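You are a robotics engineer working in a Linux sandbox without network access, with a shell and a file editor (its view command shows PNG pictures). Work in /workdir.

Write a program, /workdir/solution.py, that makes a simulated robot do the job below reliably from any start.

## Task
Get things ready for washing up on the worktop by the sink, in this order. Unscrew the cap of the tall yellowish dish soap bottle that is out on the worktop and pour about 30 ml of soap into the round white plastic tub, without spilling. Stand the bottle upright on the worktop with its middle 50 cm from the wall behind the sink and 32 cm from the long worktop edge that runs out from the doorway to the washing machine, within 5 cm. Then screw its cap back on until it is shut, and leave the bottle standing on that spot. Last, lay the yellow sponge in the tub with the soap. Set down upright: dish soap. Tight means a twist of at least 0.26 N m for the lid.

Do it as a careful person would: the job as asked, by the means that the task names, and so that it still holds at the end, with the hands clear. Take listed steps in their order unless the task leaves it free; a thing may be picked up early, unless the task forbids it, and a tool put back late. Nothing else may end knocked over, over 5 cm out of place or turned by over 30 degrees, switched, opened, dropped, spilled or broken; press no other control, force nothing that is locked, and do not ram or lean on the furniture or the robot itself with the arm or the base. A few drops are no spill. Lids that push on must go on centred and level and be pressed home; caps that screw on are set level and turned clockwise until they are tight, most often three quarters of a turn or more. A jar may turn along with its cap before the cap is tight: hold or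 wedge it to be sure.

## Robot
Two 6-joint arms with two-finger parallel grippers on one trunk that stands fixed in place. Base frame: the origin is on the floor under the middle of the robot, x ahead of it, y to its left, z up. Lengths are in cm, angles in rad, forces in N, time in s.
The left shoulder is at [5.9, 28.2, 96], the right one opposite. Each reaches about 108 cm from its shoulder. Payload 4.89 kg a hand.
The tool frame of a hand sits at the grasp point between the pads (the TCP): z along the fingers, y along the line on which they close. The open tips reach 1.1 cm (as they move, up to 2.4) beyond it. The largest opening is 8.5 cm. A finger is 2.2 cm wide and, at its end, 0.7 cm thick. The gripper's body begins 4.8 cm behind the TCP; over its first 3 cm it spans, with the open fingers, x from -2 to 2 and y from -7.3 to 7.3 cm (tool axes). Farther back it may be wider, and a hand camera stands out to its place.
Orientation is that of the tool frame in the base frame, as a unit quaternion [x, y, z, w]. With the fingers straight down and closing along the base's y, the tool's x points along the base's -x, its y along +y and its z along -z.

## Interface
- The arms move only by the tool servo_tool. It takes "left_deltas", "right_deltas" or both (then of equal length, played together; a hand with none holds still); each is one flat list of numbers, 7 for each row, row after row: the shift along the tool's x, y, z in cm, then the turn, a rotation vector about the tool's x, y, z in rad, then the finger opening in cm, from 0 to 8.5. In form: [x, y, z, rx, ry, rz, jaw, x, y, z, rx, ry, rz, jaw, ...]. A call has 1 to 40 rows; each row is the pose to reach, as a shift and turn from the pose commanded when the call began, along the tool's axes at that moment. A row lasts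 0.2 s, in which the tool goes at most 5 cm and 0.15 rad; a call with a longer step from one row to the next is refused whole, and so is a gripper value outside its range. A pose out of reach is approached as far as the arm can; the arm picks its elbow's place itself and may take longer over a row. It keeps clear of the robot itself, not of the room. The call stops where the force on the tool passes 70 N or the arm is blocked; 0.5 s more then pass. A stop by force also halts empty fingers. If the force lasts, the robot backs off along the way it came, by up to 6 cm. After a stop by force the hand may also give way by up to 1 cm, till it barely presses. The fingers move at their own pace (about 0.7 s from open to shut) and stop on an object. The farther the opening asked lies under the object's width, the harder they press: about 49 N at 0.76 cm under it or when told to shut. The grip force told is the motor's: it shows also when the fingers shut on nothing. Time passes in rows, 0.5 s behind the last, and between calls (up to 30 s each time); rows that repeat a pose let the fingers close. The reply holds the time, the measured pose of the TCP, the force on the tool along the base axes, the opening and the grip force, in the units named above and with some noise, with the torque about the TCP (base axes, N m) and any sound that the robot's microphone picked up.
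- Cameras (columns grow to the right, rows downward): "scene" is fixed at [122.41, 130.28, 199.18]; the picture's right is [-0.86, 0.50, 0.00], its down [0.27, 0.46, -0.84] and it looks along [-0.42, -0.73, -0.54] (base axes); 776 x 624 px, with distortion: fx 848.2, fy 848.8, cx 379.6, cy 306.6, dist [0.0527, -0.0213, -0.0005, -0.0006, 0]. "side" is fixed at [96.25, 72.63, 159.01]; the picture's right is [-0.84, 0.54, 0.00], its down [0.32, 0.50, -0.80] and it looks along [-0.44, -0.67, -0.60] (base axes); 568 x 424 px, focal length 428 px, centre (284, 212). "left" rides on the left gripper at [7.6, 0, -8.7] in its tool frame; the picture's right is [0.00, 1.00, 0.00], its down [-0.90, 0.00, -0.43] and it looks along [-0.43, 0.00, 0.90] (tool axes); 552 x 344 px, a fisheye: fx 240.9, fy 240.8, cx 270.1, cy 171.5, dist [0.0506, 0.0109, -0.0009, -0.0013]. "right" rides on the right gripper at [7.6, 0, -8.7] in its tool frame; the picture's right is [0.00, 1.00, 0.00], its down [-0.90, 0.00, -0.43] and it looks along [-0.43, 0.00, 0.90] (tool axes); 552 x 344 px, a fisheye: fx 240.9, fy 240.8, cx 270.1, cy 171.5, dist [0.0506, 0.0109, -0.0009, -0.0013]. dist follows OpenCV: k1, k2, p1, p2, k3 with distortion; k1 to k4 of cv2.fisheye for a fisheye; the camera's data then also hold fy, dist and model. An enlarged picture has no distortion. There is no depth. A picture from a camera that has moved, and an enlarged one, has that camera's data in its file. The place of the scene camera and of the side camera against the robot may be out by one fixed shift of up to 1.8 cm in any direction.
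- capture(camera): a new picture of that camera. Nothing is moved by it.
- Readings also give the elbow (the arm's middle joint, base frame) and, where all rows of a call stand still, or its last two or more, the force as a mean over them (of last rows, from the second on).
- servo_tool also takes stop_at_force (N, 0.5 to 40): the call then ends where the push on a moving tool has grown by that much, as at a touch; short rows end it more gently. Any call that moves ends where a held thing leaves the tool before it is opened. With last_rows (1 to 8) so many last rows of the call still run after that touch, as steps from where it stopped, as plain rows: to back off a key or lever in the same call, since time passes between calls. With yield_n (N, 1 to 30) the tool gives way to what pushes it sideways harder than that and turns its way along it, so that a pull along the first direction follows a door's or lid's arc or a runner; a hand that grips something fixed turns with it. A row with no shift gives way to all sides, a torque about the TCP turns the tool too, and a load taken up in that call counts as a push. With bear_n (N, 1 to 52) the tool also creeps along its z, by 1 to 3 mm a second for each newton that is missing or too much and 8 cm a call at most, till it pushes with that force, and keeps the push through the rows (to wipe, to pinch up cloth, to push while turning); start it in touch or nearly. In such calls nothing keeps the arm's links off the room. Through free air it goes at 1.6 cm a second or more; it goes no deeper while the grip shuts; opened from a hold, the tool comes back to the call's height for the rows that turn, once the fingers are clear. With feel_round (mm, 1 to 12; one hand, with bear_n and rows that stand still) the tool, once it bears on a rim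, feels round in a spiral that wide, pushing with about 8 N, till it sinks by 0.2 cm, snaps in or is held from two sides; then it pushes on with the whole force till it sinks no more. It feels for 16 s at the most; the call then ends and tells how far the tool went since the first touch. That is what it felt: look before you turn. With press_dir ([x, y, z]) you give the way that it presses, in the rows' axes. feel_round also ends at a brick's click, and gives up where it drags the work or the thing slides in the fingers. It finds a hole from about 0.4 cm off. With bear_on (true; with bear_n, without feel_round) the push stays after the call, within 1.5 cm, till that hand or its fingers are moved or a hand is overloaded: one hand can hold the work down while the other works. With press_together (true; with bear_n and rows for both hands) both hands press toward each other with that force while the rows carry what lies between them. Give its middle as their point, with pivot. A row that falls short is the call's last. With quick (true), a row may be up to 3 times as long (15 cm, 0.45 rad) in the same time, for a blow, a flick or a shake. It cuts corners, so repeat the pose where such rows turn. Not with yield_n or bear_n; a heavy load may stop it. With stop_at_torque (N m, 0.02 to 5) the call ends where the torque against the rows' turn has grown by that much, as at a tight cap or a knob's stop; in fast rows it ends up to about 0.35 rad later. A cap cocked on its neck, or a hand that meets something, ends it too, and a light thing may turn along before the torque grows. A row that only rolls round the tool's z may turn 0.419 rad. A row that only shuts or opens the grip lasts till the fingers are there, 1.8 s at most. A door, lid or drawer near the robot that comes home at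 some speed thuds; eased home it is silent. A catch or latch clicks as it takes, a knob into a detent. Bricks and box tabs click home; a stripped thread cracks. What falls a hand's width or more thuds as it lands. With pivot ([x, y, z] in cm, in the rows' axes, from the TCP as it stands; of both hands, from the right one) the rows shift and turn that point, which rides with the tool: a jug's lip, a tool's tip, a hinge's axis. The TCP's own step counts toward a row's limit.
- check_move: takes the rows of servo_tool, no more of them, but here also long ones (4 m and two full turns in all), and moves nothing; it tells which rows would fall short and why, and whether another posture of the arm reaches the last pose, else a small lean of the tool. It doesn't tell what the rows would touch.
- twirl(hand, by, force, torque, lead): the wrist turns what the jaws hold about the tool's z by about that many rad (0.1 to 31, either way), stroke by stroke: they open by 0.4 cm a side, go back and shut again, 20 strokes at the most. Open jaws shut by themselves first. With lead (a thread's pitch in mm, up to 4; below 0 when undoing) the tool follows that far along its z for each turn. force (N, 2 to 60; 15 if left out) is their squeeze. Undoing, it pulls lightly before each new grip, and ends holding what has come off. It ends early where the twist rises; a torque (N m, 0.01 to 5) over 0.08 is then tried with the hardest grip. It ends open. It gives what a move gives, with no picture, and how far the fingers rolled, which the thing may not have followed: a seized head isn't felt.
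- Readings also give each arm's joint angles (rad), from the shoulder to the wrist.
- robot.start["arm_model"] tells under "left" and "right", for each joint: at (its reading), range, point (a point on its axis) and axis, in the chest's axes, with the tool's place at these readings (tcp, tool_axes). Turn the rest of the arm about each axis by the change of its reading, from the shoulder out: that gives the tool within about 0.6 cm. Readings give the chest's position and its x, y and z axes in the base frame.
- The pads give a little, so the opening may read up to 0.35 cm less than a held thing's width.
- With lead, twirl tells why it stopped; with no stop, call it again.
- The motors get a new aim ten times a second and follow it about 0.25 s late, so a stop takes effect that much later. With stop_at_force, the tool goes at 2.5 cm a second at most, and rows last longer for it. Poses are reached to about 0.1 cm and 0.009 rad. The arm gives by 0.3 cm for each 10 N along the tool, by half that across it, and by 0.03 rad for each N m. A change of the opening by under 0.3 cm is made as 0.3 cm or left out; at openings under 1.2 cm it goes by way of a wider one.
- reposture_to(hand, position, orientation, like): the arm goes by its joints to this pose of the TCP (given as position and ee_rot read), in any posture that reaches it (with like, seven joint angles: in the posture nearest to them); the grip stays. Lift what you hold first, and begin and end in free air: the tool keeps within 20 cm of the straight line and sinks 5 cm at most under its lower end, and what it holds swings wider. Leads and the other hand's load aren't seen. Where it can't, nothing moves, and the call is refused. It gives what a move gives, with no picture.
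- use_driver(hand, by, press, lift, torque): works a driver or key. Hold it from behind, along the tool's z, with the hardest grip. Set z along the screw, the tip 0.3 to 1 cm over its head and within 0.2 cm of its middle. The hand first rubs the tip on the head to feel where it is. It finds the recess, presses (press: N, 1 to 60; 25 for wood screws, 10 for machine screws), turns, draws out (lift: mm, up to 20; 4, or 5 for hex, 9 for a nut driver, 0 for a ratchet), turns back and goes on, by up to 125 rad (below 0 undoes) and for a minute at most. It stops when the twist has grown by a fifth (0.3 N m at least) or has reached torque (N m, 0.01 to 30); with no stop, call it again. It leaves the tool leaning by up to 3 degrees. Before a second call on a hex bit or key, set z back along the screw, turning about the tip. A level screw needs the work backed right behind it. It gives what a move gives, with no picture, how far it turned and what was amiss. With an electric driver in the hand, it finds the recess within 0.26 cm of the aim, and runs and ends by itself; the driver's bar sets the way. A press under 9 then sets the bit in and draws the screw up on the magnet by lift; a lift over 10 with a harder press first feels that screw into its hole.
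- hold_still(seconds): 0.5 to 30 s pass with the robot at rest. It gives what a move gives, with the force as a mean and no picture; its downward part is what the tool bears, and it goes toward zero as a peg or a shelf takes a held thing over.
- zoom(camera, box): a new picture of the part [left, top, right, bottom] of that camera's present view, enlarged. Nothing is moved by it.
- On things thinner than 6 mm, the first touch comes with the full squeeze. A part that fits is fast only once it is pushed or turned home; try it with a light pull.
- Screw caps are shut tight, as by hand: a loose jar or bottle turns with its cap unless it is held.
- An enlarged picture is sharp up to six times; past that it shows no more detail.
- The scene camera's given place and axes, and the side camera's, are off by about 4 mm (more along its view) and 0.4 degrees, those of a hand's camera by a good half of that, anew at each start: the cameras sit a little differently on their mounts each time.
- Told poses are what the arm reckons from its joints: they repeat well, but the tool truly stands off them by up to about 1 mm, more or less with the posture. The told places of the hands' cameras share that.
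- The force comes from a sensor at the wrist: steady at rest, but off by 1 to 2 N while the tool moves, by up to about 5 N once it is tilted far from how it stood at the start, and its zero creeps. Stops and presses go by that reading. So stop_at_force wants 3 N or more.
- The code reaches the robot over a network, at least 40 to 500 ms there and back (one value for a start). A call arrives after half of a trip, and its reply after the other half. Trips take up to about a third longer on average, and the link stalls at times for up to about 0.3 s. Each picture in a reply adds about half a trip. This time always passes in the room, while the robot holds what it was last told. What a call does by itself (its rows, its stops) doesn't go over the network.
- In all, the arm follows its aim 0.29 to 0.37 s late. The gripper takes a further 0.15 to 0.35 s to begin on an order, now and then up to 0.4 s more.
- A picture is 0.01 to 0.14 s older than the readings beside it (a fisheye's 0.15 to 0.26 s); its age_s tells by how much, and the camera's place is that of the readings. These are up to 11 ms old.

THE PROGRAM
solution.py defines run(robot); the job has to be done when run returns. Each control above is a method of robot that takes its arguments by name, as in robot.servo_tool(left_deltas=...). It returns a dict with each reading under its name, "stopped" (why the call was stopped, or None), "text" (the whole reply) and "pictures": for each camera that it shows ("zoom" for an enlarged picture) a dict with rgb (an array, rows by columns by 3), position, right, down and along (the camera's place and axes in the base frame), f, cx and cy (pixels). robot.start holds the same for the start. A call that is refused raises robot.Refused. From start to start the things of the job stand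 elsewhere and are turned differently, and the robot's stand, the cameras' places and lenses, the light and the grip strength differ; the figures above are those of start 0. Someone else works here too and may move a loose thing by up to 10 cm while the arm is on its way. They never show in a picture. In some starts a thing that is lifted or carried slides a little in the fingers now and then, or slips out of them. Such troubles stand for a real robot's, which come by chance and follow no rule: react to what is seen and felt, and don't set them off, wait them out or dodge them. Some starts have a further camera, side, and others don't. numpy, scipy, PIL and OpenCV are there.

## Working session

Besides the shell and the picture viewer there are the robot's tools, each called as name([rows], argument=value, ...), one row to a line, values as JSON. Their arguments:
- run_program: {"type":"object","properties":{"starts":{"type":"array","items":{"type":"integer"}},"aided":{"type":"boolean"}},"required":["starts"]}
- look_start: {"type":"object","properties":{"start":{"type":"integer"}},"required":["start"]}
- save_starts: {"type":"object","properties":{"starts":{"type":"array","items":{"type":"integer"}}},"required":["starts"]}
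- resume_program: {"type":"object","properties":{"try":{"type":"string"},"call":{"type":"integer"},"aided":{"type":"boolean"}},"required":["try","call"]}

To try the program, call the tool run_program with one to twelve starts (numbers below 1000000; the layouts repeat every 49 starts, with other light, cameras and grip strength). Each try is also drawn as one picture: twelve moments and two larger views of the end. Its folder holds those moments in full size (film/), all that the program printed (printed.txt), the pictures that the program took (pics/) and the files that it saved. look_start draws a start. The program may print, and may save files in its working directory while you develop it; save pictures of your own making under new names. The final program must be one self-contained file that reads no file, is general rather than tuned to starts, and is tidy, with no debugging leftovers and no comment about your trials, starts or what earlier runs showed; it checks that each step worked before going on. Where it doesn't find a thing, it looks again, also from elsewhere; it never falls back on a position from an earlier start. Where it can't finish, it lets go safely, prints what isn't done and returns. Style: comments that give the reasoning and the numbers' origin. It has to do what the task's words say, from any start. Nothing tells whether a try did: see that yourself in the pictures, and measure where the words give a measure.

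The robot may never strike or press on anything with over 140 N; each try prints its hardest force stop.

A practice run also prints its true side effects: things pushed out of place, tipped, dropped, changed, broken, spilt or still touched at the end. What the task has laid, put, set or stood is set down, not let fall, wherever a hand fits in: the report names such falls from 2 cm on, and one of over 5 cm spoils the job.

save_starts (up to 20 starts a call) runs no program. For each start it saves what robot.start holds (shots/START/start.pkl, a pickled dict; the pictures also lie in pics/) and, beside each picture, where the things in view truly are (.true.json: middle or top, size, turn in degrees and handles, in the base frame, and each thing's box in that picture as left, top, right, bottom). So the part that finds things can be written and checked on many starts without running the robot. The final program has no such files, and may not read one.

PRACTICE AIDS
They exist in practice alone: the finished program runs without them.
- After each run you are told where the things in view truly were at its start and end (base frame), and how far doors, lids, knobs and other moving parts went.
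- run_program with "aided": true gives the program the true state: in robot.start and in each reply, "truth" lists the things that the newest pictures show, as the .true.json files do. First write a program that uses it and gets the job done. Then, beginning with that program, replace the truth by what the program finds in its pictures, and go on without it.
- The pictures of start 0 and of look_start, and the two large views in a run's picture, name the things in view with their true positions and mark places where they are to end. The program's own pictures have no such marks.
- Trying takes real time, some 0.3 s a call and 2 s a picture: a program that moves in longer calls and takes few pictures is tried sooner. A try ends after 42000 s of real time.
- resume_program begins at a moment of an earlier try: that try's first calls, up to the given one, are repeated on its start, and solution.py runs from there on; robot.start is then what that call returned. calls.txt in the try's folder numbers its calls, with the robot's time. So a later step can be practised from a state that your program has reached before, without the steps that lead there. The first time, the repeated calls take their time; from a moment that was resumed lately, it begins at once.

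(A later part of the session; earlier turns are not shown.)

```bash
cd /workdir && cat src/d_find.py
```

```text
def find_corner(view):
    """Where the long edge meets the wall, and the edge's turn; None if not seen.

    In a map from above, the wood is framed by two dark lines: the edge's strip, 0.8 cm wide
    and the longest such line, and the upstand on the wall, 1.9 cm thick.
    """
    cell = 0.25
    u, v = np.meshgrid(np.arange(20, 85, cell), np.arange(-85, 50, cell))

    def steps(angle):
        grid = np.stack([u, v, np.full_like(u, WORKTOP)], axis=-1) @ turn(UP, angle).T
        rgb = np.nan_to_num(view.sample(view.rgb, view.pixels(grid)), nan=1)
        light, wood = np.log(rgb[..., 0]), rgb[..., 0] > 1.15 * rgb[..., 2]
        return grid, *(np.tanh(np.roll(light, -2, axis) - np.roll(light, 2, axis))
                       * np.roll(wood, -2, axis) * (np.roll(light, 2, axis) > 2)
                       for axis in (1, 0))

    angle = max(rad(np.arange(-15, 15.1, 0.5)), key=lambda a: steps(a)[1].mean(axis=0).max())
    grid, along_edge, along_wall = steps(angle)
    column = along_edge.mean(axis=0).argmax()
    upstand = np.median(along_wall[:, column + 2:column + 22], axis=1)
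    row = upstand.argmax()
    if min(upstand[row], np.median(along_edge[row:row + 160, column])) < 0.25:
        return None
    return at(grid[row, column] - turn(UP, angle) @ [0.8, 1.9, 0], 0), angle


def rings(middle, levels, count=72):
    """Points on level circles, each (height over the middle, radius), round the middle."""
    around = np.linspace(0, 2 * np.pi, count, endpoint=False)
    circle = np.c_[np.cos(around), np.sin(around), 0 * around]
    return np.vstack([middle + height * UP + radius * circle for height, radius in levels])


def patches(mask, least=25, most=8):
    """The pixels of the mask's largest patches."""
    count, labels, stats, _ = cv2.connectedComponentsWithStats(mask.astype(np.uint8))
    areas = stats[:, cv2.CC_STAT_AREA]
    order = sorted(range(1, count), key=lambda k: -areas[k])[:most]
    return [np.argwhere(labels == k)[:, ::-1] for k in order if areas[k] >= least]


def red_patches(view):
    """Cap and ring, also under glare; oranges, pink cloth and wood differ in green and blue."""
    red, green, blue = np.moveaxis(view.rgb, -1, 0)
    return patches((red - green - 1.7 * np.abs(green - blue) > 0.28 * red) & (red > 40))


def is_yellow(rgb):
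    """The sponge holds far less blue than wood or soap do, and more green than an orange."""
    red, green, blue = np.moveaxis(rgb, -1, 0)
    return (blue < 0.31 * red) & (green > 0.7 * red) & (red > 0.95 * green) & (red > 40)


def yellow_patches(view):
    return patches(is_yellow(view.rgb))


def fit_outline(sights, shape, guess):
    """The numbers for which shape's points fill the patches seen, and the misfit in cm.

    Each sight is a view and a patch of it. Outlines are compared by how far they reach in 36
    directions; a few of them may be off where something stands in front.
    """
    ways = rings(np.zeros(3), [(0, 1)], 36)[:, :2].T
    reaches = [(patch @ ways).max(axis=0) for _, patch in sights]

    def misfit(numbers):
        points = shape(numbers)
        return np.concatenate([((view.pixels(points) @ ways).max(axis=0) - reach)
                               * np.linalg.norm(points.mean(axis=0) - view.eye) / view.focal[0]
                               for (view, _), reach in zip(sights, reaches)])

    rough = least_squares(misfit, guess, loss="soft_l1", f_scale=0.2)
    fine = least_squares(misfit, rough.x, loss="cauchy", f_scale=0.08)
    return fine.x, np.percentile(np.abs(fine.fun), 70)


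def best_fit(view, room, candidates, z, shape, guesses):
    """The numbers and the misfit of the best fit among the patches over the worktop."""
    fits = []
    for patch in candidates:
        middle = view.on_level(patch.mean(axis=0), z)
        if room.in_work_area(middle):
            fits += [fit_outline([(view, patch)], shape, [*middle[:2], *more]) for more in guesses]
    return min(fits, key=lambda fit: fit[1], default=(None, np.inf))


def shut_cap(place):
    half = CAP_HEIGHT / 2
    return rings(at(place, CAP_Z), [(half, CAP_RADIUS), (-half, CAP_RADIUS), (RING_Z - CAP_Z, 1.6)])


def find_bottle(view, room):
    """The middle of the cap on the standing bottle and the bottle's turn, or None."""
    place, misfit = best_fit(view, room, red_patches(view), CAP_Z, shut_cap, [()])
    return (at(place, CAP_Z), find_bottle_turn(view, place)) if misfit < 0.35 else None


def flat_cap(place):
    return rings(at(place, WORKTOP + CAP_HEIGHT / 2), CAP[0])


def rolling_cap(numbers):
    on_its_side = turn(UP, numbers[2]) @ turn([0, 1, 0], np.pi / 2)
    return at(numbers, WORKTOP + CAP_RADIUS) + rings(np.zeros(3), CAP[0]) @ on_its_side.T


def find_cap(view, room):
    """The middle of the cap on the worktop and the direction of its closed end, or None."""
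    found = red_patches(view)
    flat, flat_misfit = best_fit(view, room, found, WORKTOP + 1, flat_cap, [()])
    side, side_misfit = best_fit(view, room, found, WORKTOP + 1, rolling_cap, [(0,), (1,), (2,)])
    if min(flat_misfit, side_misfit) > 0.3:
        return None
    if flat_misfit < 1.3 * side_misfit:
        middle, axis = at(flat, WORKTOP + CAP_HEIGHT / 2), UP
    else:
        middle, axis = at(side, WORKTOP + CAP_RADIUS), heading(side[2])
    return middle, axis


def find_bottle_turn(view, place):
    """The azimuth of the bottle's long axis: that whose outline runs along changes of colour."""
    colour = np.log(view.rgb)
    colour = np.dstack([4 * (colour[..., 0] - colour[..., 1]), colour[..., 2]])
    oval = rings(np.zeros(3), [(0, 1)]) * [*BODY, 0]
    scale = view.focal[0] / np.linalg.norm(at(place, 97) - view.eye)
    nudges = rings(np.zeros(3), [(0, 0), (0, 0.08), (0, 0.16)], 8)[7:, None, :2] * scale

    def score(azimuth):
        ring = oval @ turn(UP, azimuth).T
        corners = view.pixels(np.vstack([ring + at(place, z) for z in (WORKTOP, SHOULDER_Z)]))
        hull = cv2.convexHull(corners.astype(np.float32))[:, 0]
        hull = np.vstack([hull, hull[0]])
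        run = np.r_[0, np.cumsum(np.linalg.norm(np.diff(hull, axis=0), axis=1))]
        edge = np.stack([np.interp(np.linspace(0, run[-1], 200), run, c) for c in hull.T], axis=1)
        normal = np.gradient(edge, axis=0)[:, ::-1] * [1, -1]
        normal *= 0.1 * scale / np.linalg.norm(normal, axis=1, keepdims=True)
        step = view.sample(colour, edge + normal + nudges) - view.sample(colour, edge - normal + nudges)
        return np.tanh(np.linalg.norm(np.nan_to_num(step), axis=-1) / 0.5).mean(axis=1).max()

    return max(rad(np.arange(0, 180, 2)), key=score)


def tub_scores(view, places, band):
    """How well a tub at each place is borne out: white just inside its outline, and bluer
    there than just outside. The grey of the grippers is too dark to pass for white."""
    out = rings(np.zeros(3), [(0, 1)], 48)
    rim = places[:, None] * [1, 1, 0] + TUB_RIM * out + TUB_RIM_Z * UP
    slope = (TUB_RIM - TUB_FOOT) / (TUB_RIM_Z - WORKTOP)
    facing = dot(out - slope * UP, view.eye - rim)[..., None] > 0
    edge = rim + facing * (slope * out + UP) * (WORKTOP - TUB_RIM_Z)
    inner, outer = (view.sample(view.rgb, view.pixels(edge + side * band * out)) for side in (-1, 1))
    red, green, blue = np.moveaxis(np.log(inner / outer), -1, 0)
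    white = (np.clip((inner.min(axis=-1) / inner.max(axis=-1) - 0.6) / 0.15, 0, 1)
             * np.clip((green + 0.6) / 0.3, 0, 1))
    step = np.tanh(4 * np.maximum(blue - red, blue * (inner[..., 2] > 60)))
    seen = np.isfinite(step) & (outer.max(axis=-1) > 12) & ~is_yellow(inner) & ~is_yellow(outer)
    return np.where(seen, white * step, 0).sum(axis=1) / np.maximum(seen.sum(axis=1), 30)


def find_tub(view, room):
    """The middle of the tub's rim and its axis, or None. Other things match half its outline at most."""
    places = np.array([room.place(u, v, TUB_RIM_Z) for u in range(0, 56) for v in range(8, 100)])
    places = places[room.fixture_gaps(places) > 3]
    rough = tub_scores(view, places, 0.9)
    grid = np.array([[x, y, 0] for x in range(-4, 5) for y in range(-4, 5)])
    fits = []
    for _ in range(3):
        best = places[rough.argmax()]
        rough[np.linalg.norm(places - best, axis=1) < 4] = -1
        for band, cell in ((0.5, 0.3), (0.3, 0.1)):
            scores = tub_scores(view, best + cell * grid, band)
            best = best + cell * grid[scores.argmax()]
        fits.append((scores.max(), best))
    score, best = max(fits, key=lambda fit: fit[0])
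    return (best, UP) if score > 0.58 else None


def sponge_points(middle, axes):
    """The sponge as a block whose upright edges are rounded by 0.7 cm."""
    corners = np.array([[x, y, z] for x in (-1, 1) for y in (-1, 1) for z in (-1, 1)])
    points = [rings(corner * (SPONGE / 2 - [0.7, 0.7, 0]), [(0, 0.7)], 12) for corner in corners]
    return middle + np.vstack(points) @ axes.T


def lying_sponge(numbers):
    return sponge_points(numbers[:3], turn(UP, numbers[3]))


def find_sponge(view, room):
    """The sponge's middle and the azimuth of its length, or None."""
    guesses = [(93.0, rad(azimuth)) for azimuth in (0, 60, 120)]
    found, misfit = best_fit(view, room, yellow_patches(view), 93.0, lying_sponge, guesses)
    return (found[:3], found[3]) if misfit < 0.45 and 89 < found[2] < 99 else None


def find_held_sponge(view, expected, azimuth):
    """The middle of the sponge in the fingers and how far its far end hangs down, or None."""
    def shape(numbers):
        return sponge_points(numbers[:3], turn(UP, azimuth) @ turn([0, 1, 0], numbers[3]))

    for patch in yellow_patches(view)[:1]:
        found, misfit = fit_outline([(view, patch)], shape, [*expected, 0])
        if misfit < 0.25:
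            return found[:3], found[3]
    return None


def leaning(numbers):
    """The axes of a round part; its five numbers are its middle and its lean."""
    return Rotation.from_rotvec([*numbers[3:], 0]).as_matrix()


def round_part(numbers, profile):
    return numbers[:3] + rings(np.zeros(3), profile, 120) @ leaning(numbers).T


def outline(view, profile, numbers):
    """48 points on a round part's outline, and the directions across it in the picture."""
    points = round_part(numbers, profile)
    pixels = view.pixels(points)
    # Stretched so that the outline's flat stretches get their share of directions.
    ways = rings(np.zeros(3), [(0, 1)], 48)[:, :2] @ np.linalg.inv(np.linalg.cholesky(np.cov(pixels.T)))
    ways /= np.linalg.norm(ways, axis=1, keepdims=True)
    return points[(pixels @ ways.T).argmax(axis=0)], ways


def contrast(view, colour, pixels, across):
    """How much the colour changes from one side of each pixel to the other."""
    step = view.sample(colour, pixels + across) - view.sample(colour, pixels - across)
    return np.nan_to_num(np.linalg.norm(step, axis=-1))


def fit_edges(view, colour, profiles, numbers):
    """Draws the outlines of a round part onto the nearest edges, in ever smaller steps.

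    Returns how strong the edges under them are, from 0 to 1, and the part's numbers.
    """
    for reach in (16, 8, 5, 3, 2):
        offsets, edges = np.linspace(-reach, reach, 41), []
        for profile in profiles:
            points, ways = outline(view, profile, numbers)
            pixels = view.pixels(points)
            step = contrast(view, colour, pixels[:, None] + offsets[:, None] * ways[:, None],
                            1.5 * ways[:, None]) * np.exp(-(offsets / reach)**2 / 2)
            edges.append((ways, dot(pixels, ways) + offsets[step.argmax(axis=1)], np.tanh(step.max(axis=1))))

        def misfit(numbers):
            return np.concatenate([((view.pixels(round_part(numbers, profile)) @ ways.T).max(axis=0) - far)
                                   * weight for profile, (ways, far, weight) in zip(profiles, edges)])

        numbers = least_squares(misfit, numbers, loss="cauchy").x
    return np.mean([weight for *_, weight in edges]), numbers


def find_round(view, profiles, expected):
    """The middle and the axes of the ring or the cap, nearly upright near this place; or None.

    A window's glare can turn their red to grey, so the fit begins both at the red patch and
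    where the outline meets most edges.
    """
    def box(pixels):
        return np.r_[pixels.min(axis=0), pixels.max(axis=0)]

    red, green, blue = np.moveaxis(view.rgb, -1, 0)
    colour = np.dstack([view.rgb / 50, 5 * (red - green - np.maximum(green - blue, 0)) / (red + 15)])
    points, ways = outline(view, profiles[0], np.r_[expected, 0, 0])
    shifts = np.mgrid[-0.8:0.81:0.08, -0.8:0.81:0.08, -1.2:1.21:0.3].reshape(3, -1).T @ view.axes
    scores = np.tanh(contrast(view, colour, view.pixels(points + shifts[:, None]), 5 * ways))
    places, wanted = [expected, expected + shifts[scores.mean(axis=1).argmax()]], box(view.pixels(points))
    for patch in sorted(red_patches(view), key=lambda patch: np.abs(box(patch) - wanted).sum())[:1]:
        places.append(fit_outline([(view, patch)], lambda place: rings(place, profiles[0]), expected)[0])
    fits = [fit_edges(view, colour, profiles, np.r_[place, lean * view.axes[0, :2]])
            for place in places for lean in rad([-4, 0, 4])]
    strength, numbers = max(fits, key=lambda fit: fit[0] - 0.3 * np.linalg.norm(fit[1][3:]))
    return (numbers[:3], leaning(numbers)) if strength > 0.72 else None


def find_soap(view, ring, axis):
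    """How far under the ring the soap stands in the bottle, or None.

    From above, its surface is a dark oval; the oval's far half is sought. The dark band of
    the label looks much the same, but only to one side of the middle.
    """
    light = cv2.GaussianBlur(np.log(view.rgb).mean(axis=-1), (0, 0), 1.5)
    depths, around = np.arange(6.5, 17, 0.02), rad(np.linspace(-70, 70, 80))
    arc = np.c_[np.cos(around), np.sin(around), 0 * around] * [*(BODY - 0.1), 0]
    scores = []
    for yaw in rad(np.arange(-20, 21)) + bearing([0, 0], view.axes[2]):
        pixels = view.pixels(ring - depths[:, None, None] * axis + arc @ turn(UP, yaw).T)
        out = np.gradient(pixels, axis=1)[..., ::-1] * [-1, 1]
        out *= 3 / np.linalg.norm(out, axis=-1, keepdims=True)
        step = np.nan_to_num(view.sample(light, pixels + out) - view.sample(light, pixels - out))
        halves = np.tanh(step / 0.08).reshape(len(depths), 2, -1).mean(axis=2)
        scores.append((halves.min(axis=1) + halves.mean(axis=1)) / 2)
    scores = np.max(scores, axis=0)
    return depths[scores.argmax()] if scores.max() > 0.5 else None


FINDERS = {"bottle": find_bottle, "cap": find_cap, "tub": find_tub, "sponge": find_sponge}
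```

```bash
cd /workdir && cat src/e_hands.py src/f_job.py
```

```text
# ---------------------------------------------------------------- moving the hands

OPEN = 8.5
ROOMY = 4.0     # cm of clearance beyond which more is no better
# Places to wait at, by hand and by whether its wrist is flipped: drawn back from the
# worktop, the door frame and each other.
REST = {("left", False): (np.array([30.0, 38.0, 128.0]), from_above(0, 0)),
        ("right", False): (np.array([30.0, -12.0, 125.0]), from_above(0, 0)),
        ("right", True): (np.array([38.0, -12.0, 112.0]), from_side(rad(35), rad(10)))}
# The right wrist is flipped where it is nearly straight, so that the hand sweeps little.
BEFORE_FLIP = (np.array([24.0, 9.0, 126.0]), turn(heading(0.5), rad(55)) @ from_above(0.5, 0))
AFTER_FLIP = (np.array([28.0, 12.0, 126.0]), from_side(rad(92), 0))


class Hand:
    """One arm: its readings, its moves and what it would pass on its way."""

    def __init__(self, job, name):
        self.job, self.name = job, name
        self.aim, self.jaw = self.pose, OPEN
        self.holds, self.load = None, ()        # the name of what it carries, and that as balls

    def reading(self, what):
        return np.array(self.job.now[f"{self.name}_{what}"])

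    @property
    def pose(self):
        return self.reading("position"), Rotation.from_quat(self.reading("ee_rot")).as_matrix()

    @property
    def flipped(self):
        return bool(self.reading("joint angles")[5] < 0)

    def play(self, poses, **limits):
        """Goes through the poses; returns why it was stopped, or None.

        Rows count from the commanded pose, which under load is not the measured one, so
        that is kept as self.aim.
        """
        for first in range(0, len(poses), 40):
            (place, axes), part = self.aim, poses[first:first + 40]
            rows = [[*(p - place) @ axes, *Rotation.from_matrix(axes.T @ a).as_rotvec(), self.jaw]
                    for p, a in part]
            stopped = self.job.call("servo_tool", **limits,
                                    **{f"{self.name}_deltas": np.ravel(rows).tolist()})
            self.aim = self.pose if stopped else part[-1]
            if self.holds and self.reading("grip_force") < 1:
                name, self.holds, self.load, self.aim = self.holds, None, (), self.pose
                raise (Trouble if name == "bottle" else Slipped)(f"the {name} slipped out")
            if stopped:
                return stopped
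        return None

    def move(self, pose, step=2.5, swing=0.1, **limits):
        return self.play(line(self.aim, pose, step, swing), **limits)

    def shift(self, by, step=2.5, **limits):
        return self.move(shifted(self.aim, by), step, **limits)

    def grip(self, jaw):
        """Sets the opening; returns the one reached."""
        self.jaw = jaw
        self.play([self.aim] * 2)
        return float(self.reading("gripper_width"))

    def release(self, jaw):
        self.holds, self.load = None, ()
        self.grip(jaw)

    def lower(self, by, force=3):
        """Goes down slowly until it meets something; tells whether it did."""
        return bool(self.shift(-by * UP, step=0.3, stop_at_force=force))

    def balls(self, poses, jaw=None, load=None, flipped=None):
        return arm_balls(self.name, poses, self.flipped if flipped is None else flipped,
                         self.jaw if jaw is None else jaw, self.load if load is None else load)

    def clearance(self, poses, skip=(), other=None, **state):
        """Least gap to the room and the other arm, up to ROOMY; far below 0 out of reach.

        The other arm is taken as it stands, unless its balls are given.
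        """
        balls, reached = self.balls(poses, **state)
        if not reached.all():
            return -100.0
        if other is None:
            partner = self.job.right if self is self.job.left else self.job.left
            other = partner.balls([partner.pose])[0]
        balls, other = balls.reshape(-1, 4), np.reshape(other, (-1, 4))
        between = cdist(balls[:, :3], other[:, :3]) - balls[:, 3:] - other[:, 3]
        return min(self.job.room.clearance(balls, skip), between.min(initial=ROOMY))

    def routes(self, start, goal):
        """Ways through free air, the plainest first: straight, over the top, round the side."""
        def raised(pose, z):
            return at(pose[0], max(z, pose[0][2])), pose[1]

        yield [start, goal]
        for z in (104, 112, 118, 126, 134):
            first, last = raised(start, z), raised(goal, z)
            yield [start, first, last, goal]
            yield [start, first, (last[0], start[1]), goal]
            yield [start, (first[0], goal[1]), last, goal]
        for z in (104, 112, 120):
            first, last = raised(start, z), raised(goal, z)
            way = line(first, last)
            for place in rings((first[0] + last[0]) / 2, [(0, 8), (0, 16)], 8):
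                for axes in (way[len(way) // 2][1], start[1], goal[1]):
                    yield [start, raised(start, 104), (place, axes), goal]
            if not self.load:
                yield [start, first, REST[self.name, self.flipped], last, goal]

    def travel(self, goal, step=3.0):
        """Goes by the first route that keeps 2.5 cm, or as much as its ends do, from everything."""
        start = self.aim = self.pose
        leaving, options = self.clearance([start]), []
        enough = min(2.5, leaving, self.clearance([goal])) - 0.2
        for route in self.routes(start, goal):
            options.append((self.clearance(through(route)), route))
            if options[-1][0] > enough:
                break
        gap, route = max(options, key=lambda option: option[0])
        if gap < min(0.0, leaving - 0.2):
            raise Trouble(f"the {self.name} hand has no clear way")
        stopped = self.play(through(route, step=step))
        if stopped or np.linalg.norm(self.pose[0] - goal[0]) > 1.0:
            raise Trouble(f"the {self.name} hand did not get there: {stopped}")
        self.aim = self.pose

    def rest(self):
        self.travel(REST[self.name, self.flipped])

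    def change_wrist(self, flipped):
        """Flips the right wrist or turns it back."""
        start, goal = (BEFORE_FLIP, AFTER_FLIP) if flipped else (AFTER_FLIP, BEFORE_FLIP)
        self.travel(start)
        joints = posture(self.name, [goal], flipped)[0][0]
        self.job.call("reposture_to", hand=self.name, position=goal[0].tolist(),
                      orientation=Rotation.from_matrix(goal[1]).as_quat().tolist(),
                      like=np.insert(joints, 2, 0).tolist())
        self.aim = self.pose
        if self.flipped != flipped:
            raise Trouble("the wrist did not change its posture")

    def look(self, points=None):
        """The hand camera's picture, or an enlargement that holds these points."""
        if points is None:
            return View(self.job.robot.capture(camera=self.name)["pictures"][self.name])
        place, axes = self.pose
        wide = View({**self.job.lenses[self.name], "position": place + axes @ CAMERA,
                     **dict(zip(("right", "down", "along"), CAMERA_AXES @ axes.T))})
        pixels = wide.pixels(points)
        low, high = pixels.min(axis=0), pixels.max(axis=0)
        half = np.clip((high - low).max() / 2 + 10, 25, wide.size[1] / 2)
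        middle = np.clip((low + high) / 2, half, wide.size - half)
        box = np.r_[middle - half, middle + half].astype(int).tolist()
        return View(self.job.robot.zoom(camera=self.name, box=box)["pictures"]["zoom"])


def watching(point, azimuth, lean, distance):
    """The pose from which a hand's camera sees the point well clear of the fingers."""
    axes = from_above(azimuth, lean)
    return point - axes @ (CAMERA + distance * np.array([-0.17, 0.0, 0.985])), axes
# ---------------------------------------------------------------- the job

TRIES = 6
CAP_LEAN = rad(20)      # leaning, the hand reaches far enough to turn the cap at the goal
STROKE = rad(35)        # the cap is turned from this far on one side to as far on the other
RISE = 0.06             # cm that the thread of 3 mm pitch lifts the cap in such a stroke
CAP_OPEN, CAP_JAW = 6.5, 2.0    # over 0.76 cm under the width gives the full squeeze
BODY_JAW = 3.3
GRIP_Z = 102.3          # under the shoulder, where the hand's camera sees ring and soap
DIP = rad(8)            # lifts the wrist of the hand on the bottle over the tub's rim
DOSE = 30.0             # ml, from the task
ML_PER_CM = 20.7        # the bottle's inner section
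POUR_TILT = 104         # degrees; the bottle's cone then slopes a little toward the mouth
TIGHT = 0.35            # N m: the task's 0.26 and a margin for the sensor's error
SPONGE_OPEN, SPONGE_JAW, PRESS_JAW = 6.3, 4.0, 2.0      # the sponge is squeezed with 4 to 7 N
SPONGE_LEANS = rad(np.arange(0, 51, 10))
RELEASE_Z = 94.2        # the sponge's middle; any deeper, the opening fingers meet the rim


def cap_grip(cap, azimuth, lean=CAP_LEAN):
    """The ends of the pads, 1.65 cm beyond the TCP, lie on the cap. Their lowest corner,
    2.25 cm beyond it and 1.1 aside, stays off the ring and off the worktop."""
    pose = backed((cap, from_above(azimuth, lean)), 1.65)
    lowest = pose[0][2] - 2.25 * np.cos(lean) - 1.1 * abs(np.sin(lean))
    return shifted(pose, max(0, WORKTOP + 0.15 - lowest) * UP)


def body_grip(place, azimuth):
    return at(place, GRIP_Z), from_side(azimuth, DIP)


def sponge_grip(middle, azimuth, lean):
    """Only the finger tips pinch the sponge's top, since they could not open deep in the tub."""
    return backed((middle + (SPONGE[2] / 2 - 0.8) * UP, from_above(azimuth, lean)), 1.3)


def as_load(pose, balls):
    """Balls (middle, radius) in the room as a load of the hand at this pose."""
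    return [(*(middle - pose[0]) @ pose[1], radius) for middle, radius in balls]


def best_of(options, what):
    """The choice in the best of the (clearance, cost, choice) options."""
    options = [option for option in options if option[0] > 0]
    if not options:
        raise Trouble(f"there is no room to {what}")
    return max(options, key=lambda option: option[0] - option[1])[2]


class Job:
    """The steps of the job, and what is known of the things."""

    def __init__(self, robot):
        self.robot, self.now, self.room = robot, robot.start, None
        self.lenses = robot.start["pictures"]
        self.left, self.right = Hand(self, "left"), Hand(self, "right")
        self.held = None        # the ring's middle and the bottle's axes, in the right tool's frame
        self.poured = 0.0

    def call(self, control, **arguments):
        self.now = getattr(self.robot, control)(**arguments)
        return self.now["stopped"]

    # ------------------------------------------------------------ looking

    def survey(self):
        """Finds the worktop, readies the arms and finds the things."""
        def views():
            for camera in ("right", "left", "side", "scene"):
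                if camera in self.lenses:
                    yield View(self.lenses[camera])
            for by in ([-5, 0, 0], [0, 8, 0]):
                self.right.shift(np.array(by))
                yield self.right.look()

        corner = next(filter(None, map(find_corner, views())), None)
        if corner is None:
            raise Trouble("the worktop's corner is not in sight")
        self.room = Room(*corner)
        self.left.rest()
        self.right.change_wrist(flipped=True)
        self.right.rest()
        self.search("bottle", "tub", "sponge")

    def note(self, name, view):
        """Looks for the thing in this view and keeps its place; tells whether it was there."""
        found = FINDERS[name](view, self.room)
        if found:
            self.room.things[name], self.room.turns[name] = found
        return bool(found)

    def confirm(self, name, hand):
        """Takes a close look where the thing was last seen; tells whether it is about there."""
        (foot, _), (head, top) = HULLS[name][0], HULLS[name][-1]
        place = at(self.room.things[name], 0)
        return self.note(name, hand.look(rings(place, [(WORKTOP, foot + 1), (top, head + 0.5)])))

    def spot(self, name, hand):
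        """Finds the thing from where the hand is, in the whole picture if it was moved."""
        if name in self.room.things and self.confirm(name, hand):
            return True
        return self.note(name, hand.look()) and self.confirm(name, hand)

    def search(self, *names):
        """Looks for the things from one place after another with the left hand's camera."""
        room = self.room
        for u, v, azimuth, lean, distance in ((22, 58, 0, 22, 56), (24, 35, -45, 30, 45),
                                              (18, 82, 0, 25, 50), (30, 48, -20, 25, 45),
                                              (28, 66, -60, 25, 45), (14, 18, -85, 35, 40)):
            pose = watching(room.place(u, v), room.angle + rad(azimuth), rad(lean), distance)
            if self.left.clearance([pose]) > 1:
                self.left.travel(pose)
                view = self.left.look()
                names = [name for name in names
                         if not (self.note(name, view) and self.confirm(name, self.left))]
                if not names:
                    return
        raise Trouble(f"the {names[0]} is not in sight")

    def hover(self, name, hand, grip):
        """Brings the hand 6 cm before its grip on the thing, and follows if that is moved.

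        grip gives the hand's pose for the thing's place.
        """
        things = self.room.things
        for _ in range(TRIES):
            place = things[name]
            hand.travel(backed(grip(place), 6))
            if not self.spot(name, hand):
                self.search(name)
            elif apart(things[name], place) < 1.5:
                return
        raise Trouble(f"the {name} does not stay in its place")

    def take_cap(self, name, grip):
        """From hovering, grips the cap, alone or on the bottle; tells whether that worked."""
        left, things = self.left, self.room.things
        place = things[name]
        met = left.move(grip(place), step=1.0, stop_at_force=10)
        if not met and self.confirm(name, left) and apart(things[name], place) < 0.8:
            left.move(grip(things[name]))
            if 2.8 < left.grip(CAP_JAW) < 3.5:
                return True
            left.grip(CAP_OPEN)
        left.move(backed(left.aim, 6))
        return False

    # ------------------------------------------------------------ opening the bottle

    def station_clearance(self, place, azimuth):
        """The least gap while the right hand holds the bottle there and the left turns the cap."""
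        hold, middle = body_grip(place, azimuth), bearing(BASE["left"], place)
        ways = [backed(hold, by) for by in (0, 6, 12)] + [shifted(hold, 3 * UP)]
        strokes = [cap_grip(at(place, CAP_Z + height), middle + off)
                   for off, height in ((-STROKE, 0), (0, 0), (STROKE, 0), (STROKE, 3), (0, 5))]
        holder = self.right.balls([hold], BODY_JAW, ())[0]
        return min(self.right.clearance(ways, ["bottle"], other=[], jaw=OPEN, load=()),
                   self.left.clearance(strokes, ["bottle"], other=holder, jaw=5, load=()))

    def passing(self, place):
        """The least gap beside the bottle on a straight way to this place."""
        way = np.linspace(at(self.room.things["bottle"], 96), at(place, 96), 12)[3:]
        return self.room.clearance(np.c_[way, np.full(len(way), BODY[0])], ["bottle"])

    def plan_carry(self):
        """Where the left hand should take the bottle, and by how much it should turn it, so
        that the right can hold it by its narrow sides."""
        room, cap = self.room, self.room.things["bottle"]
        places = [cap] + [room.place(u, v, CAP_Z) for u in (9, 15, 21) for v in range(62, 84, 5)]
        options = []
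        for place in places:
            if apart(place, room.goal) < 10:     # the goal is for after the pouring
                continue
            passing = self.passing(place) + 1
            for off in rad(np.arange(-40, 21, 10)):
                azimuth = bearing(BASE["right"], place) + off
                by = wrap(azimuth - room.turns["bottle"], np.pi)
                before = (bearing(BASE["left"], cap) + bearing(BASE["left"], place) - by) / 2
                grips = [cap_grip(cap, before), cap_grip(place, before + by)]
                gap = min(passing, self.station_clearance(place, azimuth),
                          self.left.clearance(line(*grips, 6, 0.4) + grips, ["bottle"]))
                cost = 0.02 * apart(place, cap) + 0.2 * abs(by) + 0.5 * abs(off + rad(10))
                options.append((gap, cost, (before, before + by, place)))
        return best_of(options, "open the bottle")

    def carry_by_cap(self, before, after, place):
        """Takes the shut bottle to the place, just clear of the worktop, and lets go of it.
        Meanwhile the hand turns from one azimuth to the other."""
        left, things, lift = self.left, self.room.things, 1.5 * UP
        seen = things["bottle"]
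        self.hover("bottle", left, lambda cap: cap_grip(cap, before))
        if apart(things["bottle"], seen) < 1.5 and self.take_cap("bottle", lambda cap: cap_grip(cap, before)):
            if not (left.shift(lift, step=0.8) or left.move(cap_grip(place + lift, after), 1.6, 0.08)):
                left.lower(2.1)
            things["bottle"] = at(backed(left.pose, -1.65)[0], CAP_Z)
            left.grip(CAP_OPEN)
            left.move(backed(left.aim, 6))

    def hold_bottle(self):
        """Has the right hand hold the standing bottle, which the left first puts right for it."""
        left, right, room = self.left, self.right, self.room
        left.jaw = CAP_OPEN
        for _ in range(TRIES):
            self.hover("bottle", left, lambda cap: cap_grip(cap, bearing(BASE["left"], cap)))
            self.spot("tub", left)
            cap, toward = room.things["bottle"], bearing(BASE["right"], room.things["bottle"])
            azimuth = toward + wrap(room.turns["bottle"] - toward, np.pi)
            if (self.station_clearance(cap, azimuth) < 2 or abs(azimuth - toward) > rad(50)
                    or apart(cap, room.goal) < 9):
                self.carry_by_cap(*self.plan_carry())
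                continue
            hold = body_grip(cap, azimuth)
            right.travel(backed(hold, 12))
            for pose in (backed(hold, 12), hold):
                right.move(pose, step=2)
                if not self.confirm("bottle", left) or apart(room.things["bottle"], cap) > 1:
                    break
            else:
                if self.grip_bottle(cap, azimuth):
                    return
            right.move(backed(hold, 12))
            right.rest()
        raise Trouble("the bottle could not be gripped")

    def grip_bottle(self, place, azimuth):
        """Shuts the right hand on the bottle that stands there; tells whether that worked."""
        right = self.right
        if not 4.0 < right.grip(BODY_JAW) < 4.6:
            right.grip(OPEN)
            return False
        tcp, tool = right.pose
        self.held = (at(place, RING_Z) - tcp) @ tool, tool.T @ turn(UP, azimuth)
        right.holds = "bottle"
        right.load = as_load(right.pose, [(at(place, WORKTOP + height), radius) for height, radius
                                          in ((4.5, 3.6), (9, 3.6), (13, 3.6), (17, 2.6), (20.5, 1.8))])
        return True

    def regrip_cap(self, cap, azimuth):
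        """Lets go of the cap and takes it anew; returns its middle, corrected by feel.

        Fingers that close off the cap's middle are pushed toward it: the two arms give by
        0.03 cm a newton together.
        """
        left = self.left
        left.release(4.6)
        left.move(cap_grip(cap, azimuth), swing=0.14)
        free = left.reading("force")
        if not 2.8 < left.grip(CAP_JAW) < 3.5:
            raise Trouble("the cap is not between the fingers")
        across = left.aim[1][:, 1]
        return cap + np.clip(0.03 * (left.reading("force") - free) @ across, -0.2, 0.2) * across

    def loosen(self, cap):
        """Turns the gripped cap back, stroke by stroke, and lifts it off."""
        left, middle = self.left, bearing(BASE["left"], self.room.things["bottle"])
        for stroke in range(14):
            cap = self.regrip_cap(cap, middle - STROKE) + RISE * UP
            left.move(cap_grip(cap, middle + STROKE))
            if stroke >= 2:
                # A cap that is off rises freely; 5 N is twice the bottle's weight.
                if not left.shift(0.8 * UP, step=0.25, stop_at_force=5):
                    self.lift_cap(3)
                    return
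                left.move(cap_grip(cap, middle + STROKE))
        raise Trouble("the cap does not come off")

    def unscrew(self):
        """Takes the cap off while the right hand holds the bottle, and lays it aside."""
        def grip(cap):
            return cap_grip(cap, bearing(BASE["left"], cap) - STROKE)

        self.hold_bottle()
        for _ in range(TRIES):
            self.hover("bottle", self.left, grip)
            if self.take_cap("bottle", grip):
                break
        else:
            raise Trouble("the cap could not be gripped")
        try:
            self.loosen(self.room.things["bottle"])
            self.put_cap_down(CAP_LEAN)
        except Slipped:
            self.recover_cap()
```

```bash
cd /workdir && cat src/g_cap.py src/h_pour.py src/i_shut.py
```

```text
    # ------------------------------------------------------------ the loose cap

    def lift_cap(self, by):
        self.room.things.pop("cap", None)
        self.left.holds, self.left.load = "cap", [(0, 0, 1.65, 1.8)]
        self.left.shift(by * UP, step=1.0)

    def cap_room(self, place, azimuth, lean):
        """The least gap for the open left hand at a cap on the worktop."""
        grip = cap_grip(place, azimuth, lean)
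        return self.left.clearance([grip, backed(grip, 6)], ["cap"], jaw=CAP_OPEN, load=())

    def suits_cap(self, place):
        """Whether the cap may wait there: well in from the edge, and out of the way of the
        arm that is to hold the bottle at the goal."""
        u, v, _ = self.room.local(place)
        return u > 7 and v > GOAL[1] + 14

    def put_cap_down(self, lean):
        """Lays the cap on the nearest free place, with the hand leaning so, and looks at it."""
        left, room = self.left, self.room
        options = []
        for place in (room.place(u, v, WORKTOP + 1) for u in range(10, 33, 4) for v in range(67, 100, 4)):
            for off in rad([0] if lean == CAP_LEAN else np.arange(-180, 180, 30)):
                azimuth = bearing(BASE["left"], place) + off
                cost = 0.1 * apart(place, left.pose[0]) + 0.05 * apart(place, room.goal)
                options.append((self.cap_room(place, azimuth, lean), cost, (place, azimuth)))
        place, azimuth = best_of(options, "lay the cap down")
        left.travel(cap_grip(place + 2 * UP, azimuth, lean), step=2)
        left.lower(2.8)
        left.release(CAP_OPEN)
        room.things["cap"] = place
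        left.move(backed(left.aim, 6))
        if not self.spot("cap", left):
            self.search("cap")

    def plan_cap_grip(self):
        """The azimuth and the lean for taking the cap as it lies, and the lean for laying it
        down so that it comes nearer to lying with its closed end up.

        A cap on its back is turned onto its side. From there, it tips over by itself once it
        is turned by more than 27 degrees.
        """
        place, closed = self.room.things["cap"], self.room.turns["cap"]
        toward = bearing(BASE["left"], place)
        around = toward + rad(np.arange(-180, 180, 15))
        if closed[2] > 0.5:
            grips = [(azimuth, 20, 20) for azimuth in around]
        elif closed[2] < -0.5:
            grips = [(azimuth, *leans) for azimuth in around for leans in ((35, -50), (-45, 40))]
        else:
            azimuth = bearing([0, 0], closed)
            grips = [(azimuth + side, lean, lean + by) for side, by in ((0, 50), (np.pi, -50))
                     for lean in range(-40, 41, 10) if -50 <= lean + by <= 40]
        return best_of([(self.cap_room(place, azimuth, rad(lean)),
                         0.3 * abs(wrap(azimuth - toward)) + 0.01 * abs(then),
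                         (azimuth, rad(lean), rad(then))) for azimuth, lean, then in grips],
                       "take the cap")

    def pick_cap(self):
        """Takes the cap from the worktop; returns the lean for laying it down again."""
        def grip(place):
            return cap_grip(place, *self.plan_cap_grip()[:2])

        self.left.jaw = CAP_OPEN
        for _ in range(TRIES):
            self.hover("cap", self.left, grip)
            azimuth, lean, then = self.plan_cap_grip()
            self.left.travel(backed(cap_grip(self.room.things["cap"], azimuth, lean), 6))
            if self.take_cap("cap", lambda place: cap_grip(place, azimuth, lean)):
                self.lift_cap(3)
                return then
        raise Trouble("the cap could not be picked up")

    def recover_cap(self):
        """Finds the fallen cap and has it lie upright on a free place."""
        room = self.room
        for _ in range(TRIES):
            try:
                self.left.grip(CAP_OPEN)
                try:
                    if not self.spot("cap", self.left):
                        self.search("cap")
                    self.plan_cap_grip()
                except Trouble:     # the bottle, or the arm that holds it, is in the way
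                    away = room.things.get("cap", room.things["bottle"])
                    self.stand_bottle([(place, 10 / (apart(place, away) + 1)) for place in self.bottle_places()])
                    continue
                if room.turns["cap"][2] > 0.5 and self.suits_cap(room.things["cap"]):
                    return
                self.put_cap_down(self.pick_cap())
            except Slipped:
                pass
        raise Trouble("the cap could not be laid upright")
    # ------------------------------------------------------------ pouring

    def bottle_pose(self):
        tcp, tool = self.right.pose
        return tcp + tool @ self.held[0], tool @ self.held[1]

    def holding(self, ring, axes):
        """The right hand's pose that puts the bottle's ring there and its axes so."""
        tool = axes @ self.held[1].T
        return ring - tool @ self.held[0], tool

    def see_bottle(self):
        """Looks how the upright bottle sits in the right hand, in which it may have slid."""
        right = self.right
        for radius in (2.3, 4.5, 2.3, 2.3):
            ring = self.bottle_pose()[0]
            found = find_round(right.look(rings(ring, [(-radius, radius), (radius / 2, radius)])), RING, ring)
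            if found:
                tcp, tool = right.pose
                self.held = (found[0] - tcp) @ tool, tool.T @ found[1] @ turn(UP, bearing([0, 0], tool[:, 2]))
                if np.linalg.norm(found[0] - ring) < 1:
                    return
        raise Trouble("the bottle's neck is not in sight")

    def gauge(self):
        """How many ml the upright bottle lacks, counted from its ring; None if it can't be read.

        The soap's edge shows badly against some backgrounds, so the hand turns for another look.
        """
        for by in rad([0, 12, -24]):
            pose = turned(self.right.aim, self.right.aim[0], turn(UP, by))
            if by and self.right.clearance([pose]) > 0:
                self.right.move(pose)
            self.call("hold_still", seconds=1)       # for the soap to settle
            self.see_bottle()
            ring, axes = self.bottle_pose()
            view = self.right.look(rings(ring + 3 * axes[:, 0], [(-8, 1.3), (-16, 1.3)]))
            depth = find_soap(view, ring, axes[:, 2])
            if depth:
                return depth * ML_PER_CM
        return None

    def lift_bottle(self):
        """Takes the bottle off the worktop, drawing it in so that the arm keeps its reach."""
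        self.room.things.pop("bottle", None)
        self.right.shift(1.5 * UP, step=0.8)
        inward = shifted(backed(self.right.aim, 4), 2 * UP)
        if self.right.clearance([inward]) > 0.5:
            self.right.move(inward, step=1.5)

    def tipped(self, target, azimuth, tilt):
        """The pose with the bottle beside a target in the tub, tipped toward it about the fingers.

        The bottle's foot stays 1.3 cm higher than the rim, wherever the tub may be. Pouring,
        the mouth is 4 cm over the rim and 1 cm short of the target, for the stream's arc.
        """
        tilt = rad(tilt)
        axes = turn(heading(azimuth), tilt) @ turn(UP, azimuth)
        z = TUB_RIM_Z + max(6.5, 1.3 + (GRIP_Z - WORKTOP) * np.cos(tilt) + BODY[1] * np.sin(tilt))
        grip = at(target, z) + 10.7 * heading(azimuth + np.pi / 2)
        return self.holding(grip + (RING_Z - GRIP_Z) * axes[:, 2], axes)

    def peeping(self, target, azimuth):
        """Poses from upright to 60 degrees, at which no soap runs yet. The hand is drawn back,
        which keeps it in reach and gives its camera a view of the tub."""
        return [self.tipped(target - 5 * heading(azimuth), azimuth, tilt)
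                for tilt in (0, 3, *range(9, 58, 8), 60)]

    def plan_pour(self):
        """The target in the tub, its middle if that is in easy reach, and the hand's azimuth."""
        tub = self.room.things["tub"]
        toward = bearing(BASE["right"], tub)
        options = []
        for short in (0, 2):
            for off in rad(np.arange(-60, 61, 4)):
                aim = tub - short * heading(toward), toward + off
                poses = [self.tipped(*aim, tilt) for tilt in (60, 75, 90, POUR_TILT + 4)]
                options.append((self.right.clearance(poses + self.peeping(*aim)[::3], ["tub"]),
                                abs(off) + 0.6 * short, aim))
        return best_of(options, "pour")

    def dip(self, aim, rows):
        """Pours for so many rows of 0.2 s, if the tub is in its place; tells whether it was."""
        right, things = self.right, self.room.things
        way, tub = self.peeping(*aim), things["tub"]
        right.move(way[0])
        stopped = right.play(way)
        seen = not stopped and self.note("tub", right.look())
        in_place = seen and apart(things["tub"], tub) < 1.5
        if in_place:
            things["tub"] = tub         # the look from above was the better one
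            tilts = [63, *np.linspace(68, POUR_TILT, 6)]
            tilts += [POUR_TILT] * rows + tilts[-2::-1] + [60, 60]
            stopped = right.play(line(way[-1], self.tipped(*aim, 60), step=2)
                                 + [self.tipped(*aim, tilt) for tilt in tilts])
        right.play(line(right.aim, way[-1], step=2) + way[::-1])
        if stopped:
            raise Trouble(f"the pouring was stopped: {stopped}")
        if not seen:
            self.search("tub")
            self.left.rest()
        return in_place

    def pour(self):
        """Pours in ever shorter dips, and reads between them how far the soap has sunk.

        The neck lets through about 2 ml a row, and as much as in 1.8 rows while the bottle
        is tipped and raised. Each reading corrects that rate for the next dip.
        """
        self.left.rest()
        self.lift_bottle()
        level, rate = None, 2.0
        for _ in range(2 * TRIES):
            aim = self.plan_pour()
            self.right.travel(self.peeping(*aim)[0], step=2)
            level = level or self.gauge()
            lacking = DOSE - self.poured
            rows = max(0, round(min(lacking, max(8, 0.55 * lacking)) / rate - 1.8))
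            if not self.dip(aim, rows):
                continue
            before, level, expected = level, self.gauge(), rate * (rows + 1.8)
            gone = level - before if level and before else expected
            if abs(gone - expected) > 0.6 * expected + 3:
                gone = expected         # one of the two readings was wrong
            self.poured += gone
            if self.poured > DOSE - 2:
                return
            rate = np.clip((rate + gone / (rows + 1.8)) / 2, 1.4, 3.0)
        raise Trouble(f"only {self.poured:.0f} ml were poured")

    # ------------------------------------------------------------ standing the bottle

    def stand_bottle(self, places):
        """Stands the held bottle on the best of the (place, cost) pairs, lets go of it and
        takes hold of it anew."""
        right, room = self.right, self.room
        if "bottle" in room.things:
            self.lift_bottle()
        for _ in range(TRIES):
            options = []
            for place, cost in places:
                beside = room.clearance(np.r_[at(place, 95), BODY[0]])
                for off in rad(np.arange(-40, 21, 10)):
                    azimuth = bearing(BASE["right"], place) + off
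                    options.append((min(2 * beside, self.station_clearance(place, azimuth)),
                                    cost + 0.5 * abs(off + rad(10)), (place, azimuth)))
            place, azimuth = best_of(options, "stand the bottle")

            def over(height):
                return self.holding(at(place, RING_Z + height), turn(UP, azimuth))

            self.left.rest()
            right.travel(over(3), step=2)
            self.see_bottle()
            right.move(over(2.5))
            if right.lower(3.5) and abs(self.bottle_pose()[0][2] - RING_Z) < 1:
                break
            right.move(over(3))         # something has come to lie there
            self.search(*room.things)
        else:
            raise Trouble("the bottle could not be stood down")
        room.things["bottle"] = at(place, CAP_Z)
        right.release(OPEN)
        right.move(body_grip(place, azimuth))
        if not self.grip_bottle(place, azimuth):
            raise Trouble("the bottle does not stand between the fingers")

    def bottle_places(self):
        return [self.room.place(u, v) for u in (10, 18, 26) for v in range(36, 86, 8)]

    def goal_places(self):
        """The goal itself, else up to 3 cm beside it, which leaves 2 cm for errors; with costs."""
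        goal = self.room.goal
        return [(place, apart(place, goal)) for place in (goal, *rings(goal, [(0, 1.5), (0, 3)], 8))]

    def stand_at_goal(self):
        self.stand_bottle(self.goal_places())
    # ------------------------------------------------------------ shutting the bottle

    def centre_cap(self):
        """Brings the held cap level and centred over the neck; returns its middle, or None.

        Cap and ring are measured in the same picture, so the camera's own error drops out.
        """
        left, ring = self.left, at(self.room.things["bottle"], RING_Z)
        in_hand = np.array([0.0, 0.0, 1.65])
        for _ in range(TRIES):
            cap = left.pose[0] + left.pose[1] @ in_hand
            view = left.look(np.vstack([rings(ring, [(-0.3, 2.0)]), rings(cap, [(1, 1.9)])]))
            seen_ring, seen_cap = find_round(view, RING, ring), find_round(view, CAP, cap)
            if not (seen_ring and seen_cap):
                left.shift(0.4 * UP)
                continue
            (ring, neck), (cap, axes) = seen_ring, seen_cap
            in_hand = (cap - left.pose[0]) @ left.pose[1]
            off = ring + (cap[2] - ring[2]) * (neck[:, 2] + UP) / 2 - cap
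            tilt = np.cross(axes[:, 2], UP)
            tilt *= np.linalg.norm(tilt) > rad(2.5)      # less is within the fit's error
            if np.linalg.norm(off[:2]) < 0.08 and not tilt.any():
                return cap, cap[2] - ring[2]
            left.move(shifted(turned(left.aim, cap, turn(tilt, 1)), at(off, 0)))
        return None

    def seat_cap(self):
        """Sets the held cap onto the neck; returns its middle, or None if it didn't go on."""
        left, place = self.left, self.room.things["bottle"]
        middle = bearing(BASE["left"], place)
        left.travel(cap_grip(at(place, CAP_Z + 4.5), middle), step=2)
        left.move(cap_grip(at(place, CAP_Z + 3), middle + STROKE))
        for _ in range(3):
            centred = self.centre_cap()
            if not centred:
                break
            (cap, height), start = centred, left.pose
            # Over the ring, the cap's middle is 1.55 cm on the thread and 2.6 on the lip.
            left.shift((2.9 - height) * UP, step=0.8)
            met = left.lower(2.0, force=4)
            sunk = start[0][2] - left.pose[0][2]
            if met and height - sunk < 2.0:
                return cap - sunk * UP
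            left.move(start, step=0.8)
        left.shift(1.5 * UP)
        return None

    def tighten(self, cap):
        """Turns the seated cap clockwise until it is tight; tells whether it got so.

        That takes about three quarters of a turn. A cap that jams much sooner is cocked, one
        that never does has missed the thread: either is taken off again.
        """
        left, middle = self.left, bearing(BASE["left"], self.room.things["bottle"])
        angle = 0.0
        for stroke in range(8):
            if stroke:
                cap = self.regrip_cap(cap, middle + STROKE)
            start = left.aim
            # Slow rows, so that the twist grows little more while the stop takes effect.
            stopped = left.play([shifted(turned(start, cap, turn(UP, -2 * STROKE * share)), -RISE * share * UP)
                                 for share in np.linspace(0, 1, 31)[1:]], stop_at_torque=TIGHT)
            angle += Rotation.from_matrix(start[1].T @ left.pose[1]).magnitude()
            cap = cap - RISE * UP
            if stopped:
                if "torque" in stopped and angle > rad(200):
                    return True
                break
        self.loosen(cap)
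        return False

    def shut(self):
        """Fetches the cap and screws it on while the right hand holds the bottle."""
        left, room = self.left, self.room
        for _ in range(TRIES):
            try:
                if apart(room.things["bottle"], room.goal) > 3.5:
                    self.stand_at_goal()
                self.pick_cap()
                cap = self.seat_cap()
                if cap is not None and self.tighten(cap):
                    break
                self.put_cap_down(CAP_LEAN)     # for a fresh grip
            except Slipped:
                self.recover_cap()
        else:
            raise Trouble("the cap could not be screwed on")
        self.let_go()
        self.keep_bottle()

    def keep_bottle(self):
        """Looks that the shut bottle stands at the goal, and carries it back if it was moved."""
        room = self.room
        for _ in range(TRIES):
            self.search("bottle", "tub")
            cap = room.things["bottle"]
            if apart(cap, room.goal) < 3.8:
                return
            place = best_of([(self.passing(place), cost, at(place, CAP_Z))
                             for place, cost in self.goal_places()], "put the bottle back")
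            self.left.jaw = CAP_OPEN
            self.carry_by_cap(bearing(BASE["left"], cap), bearing(BASE["left"], place), place)
        raise Trouble("the bottle does not stay on its spot")
```

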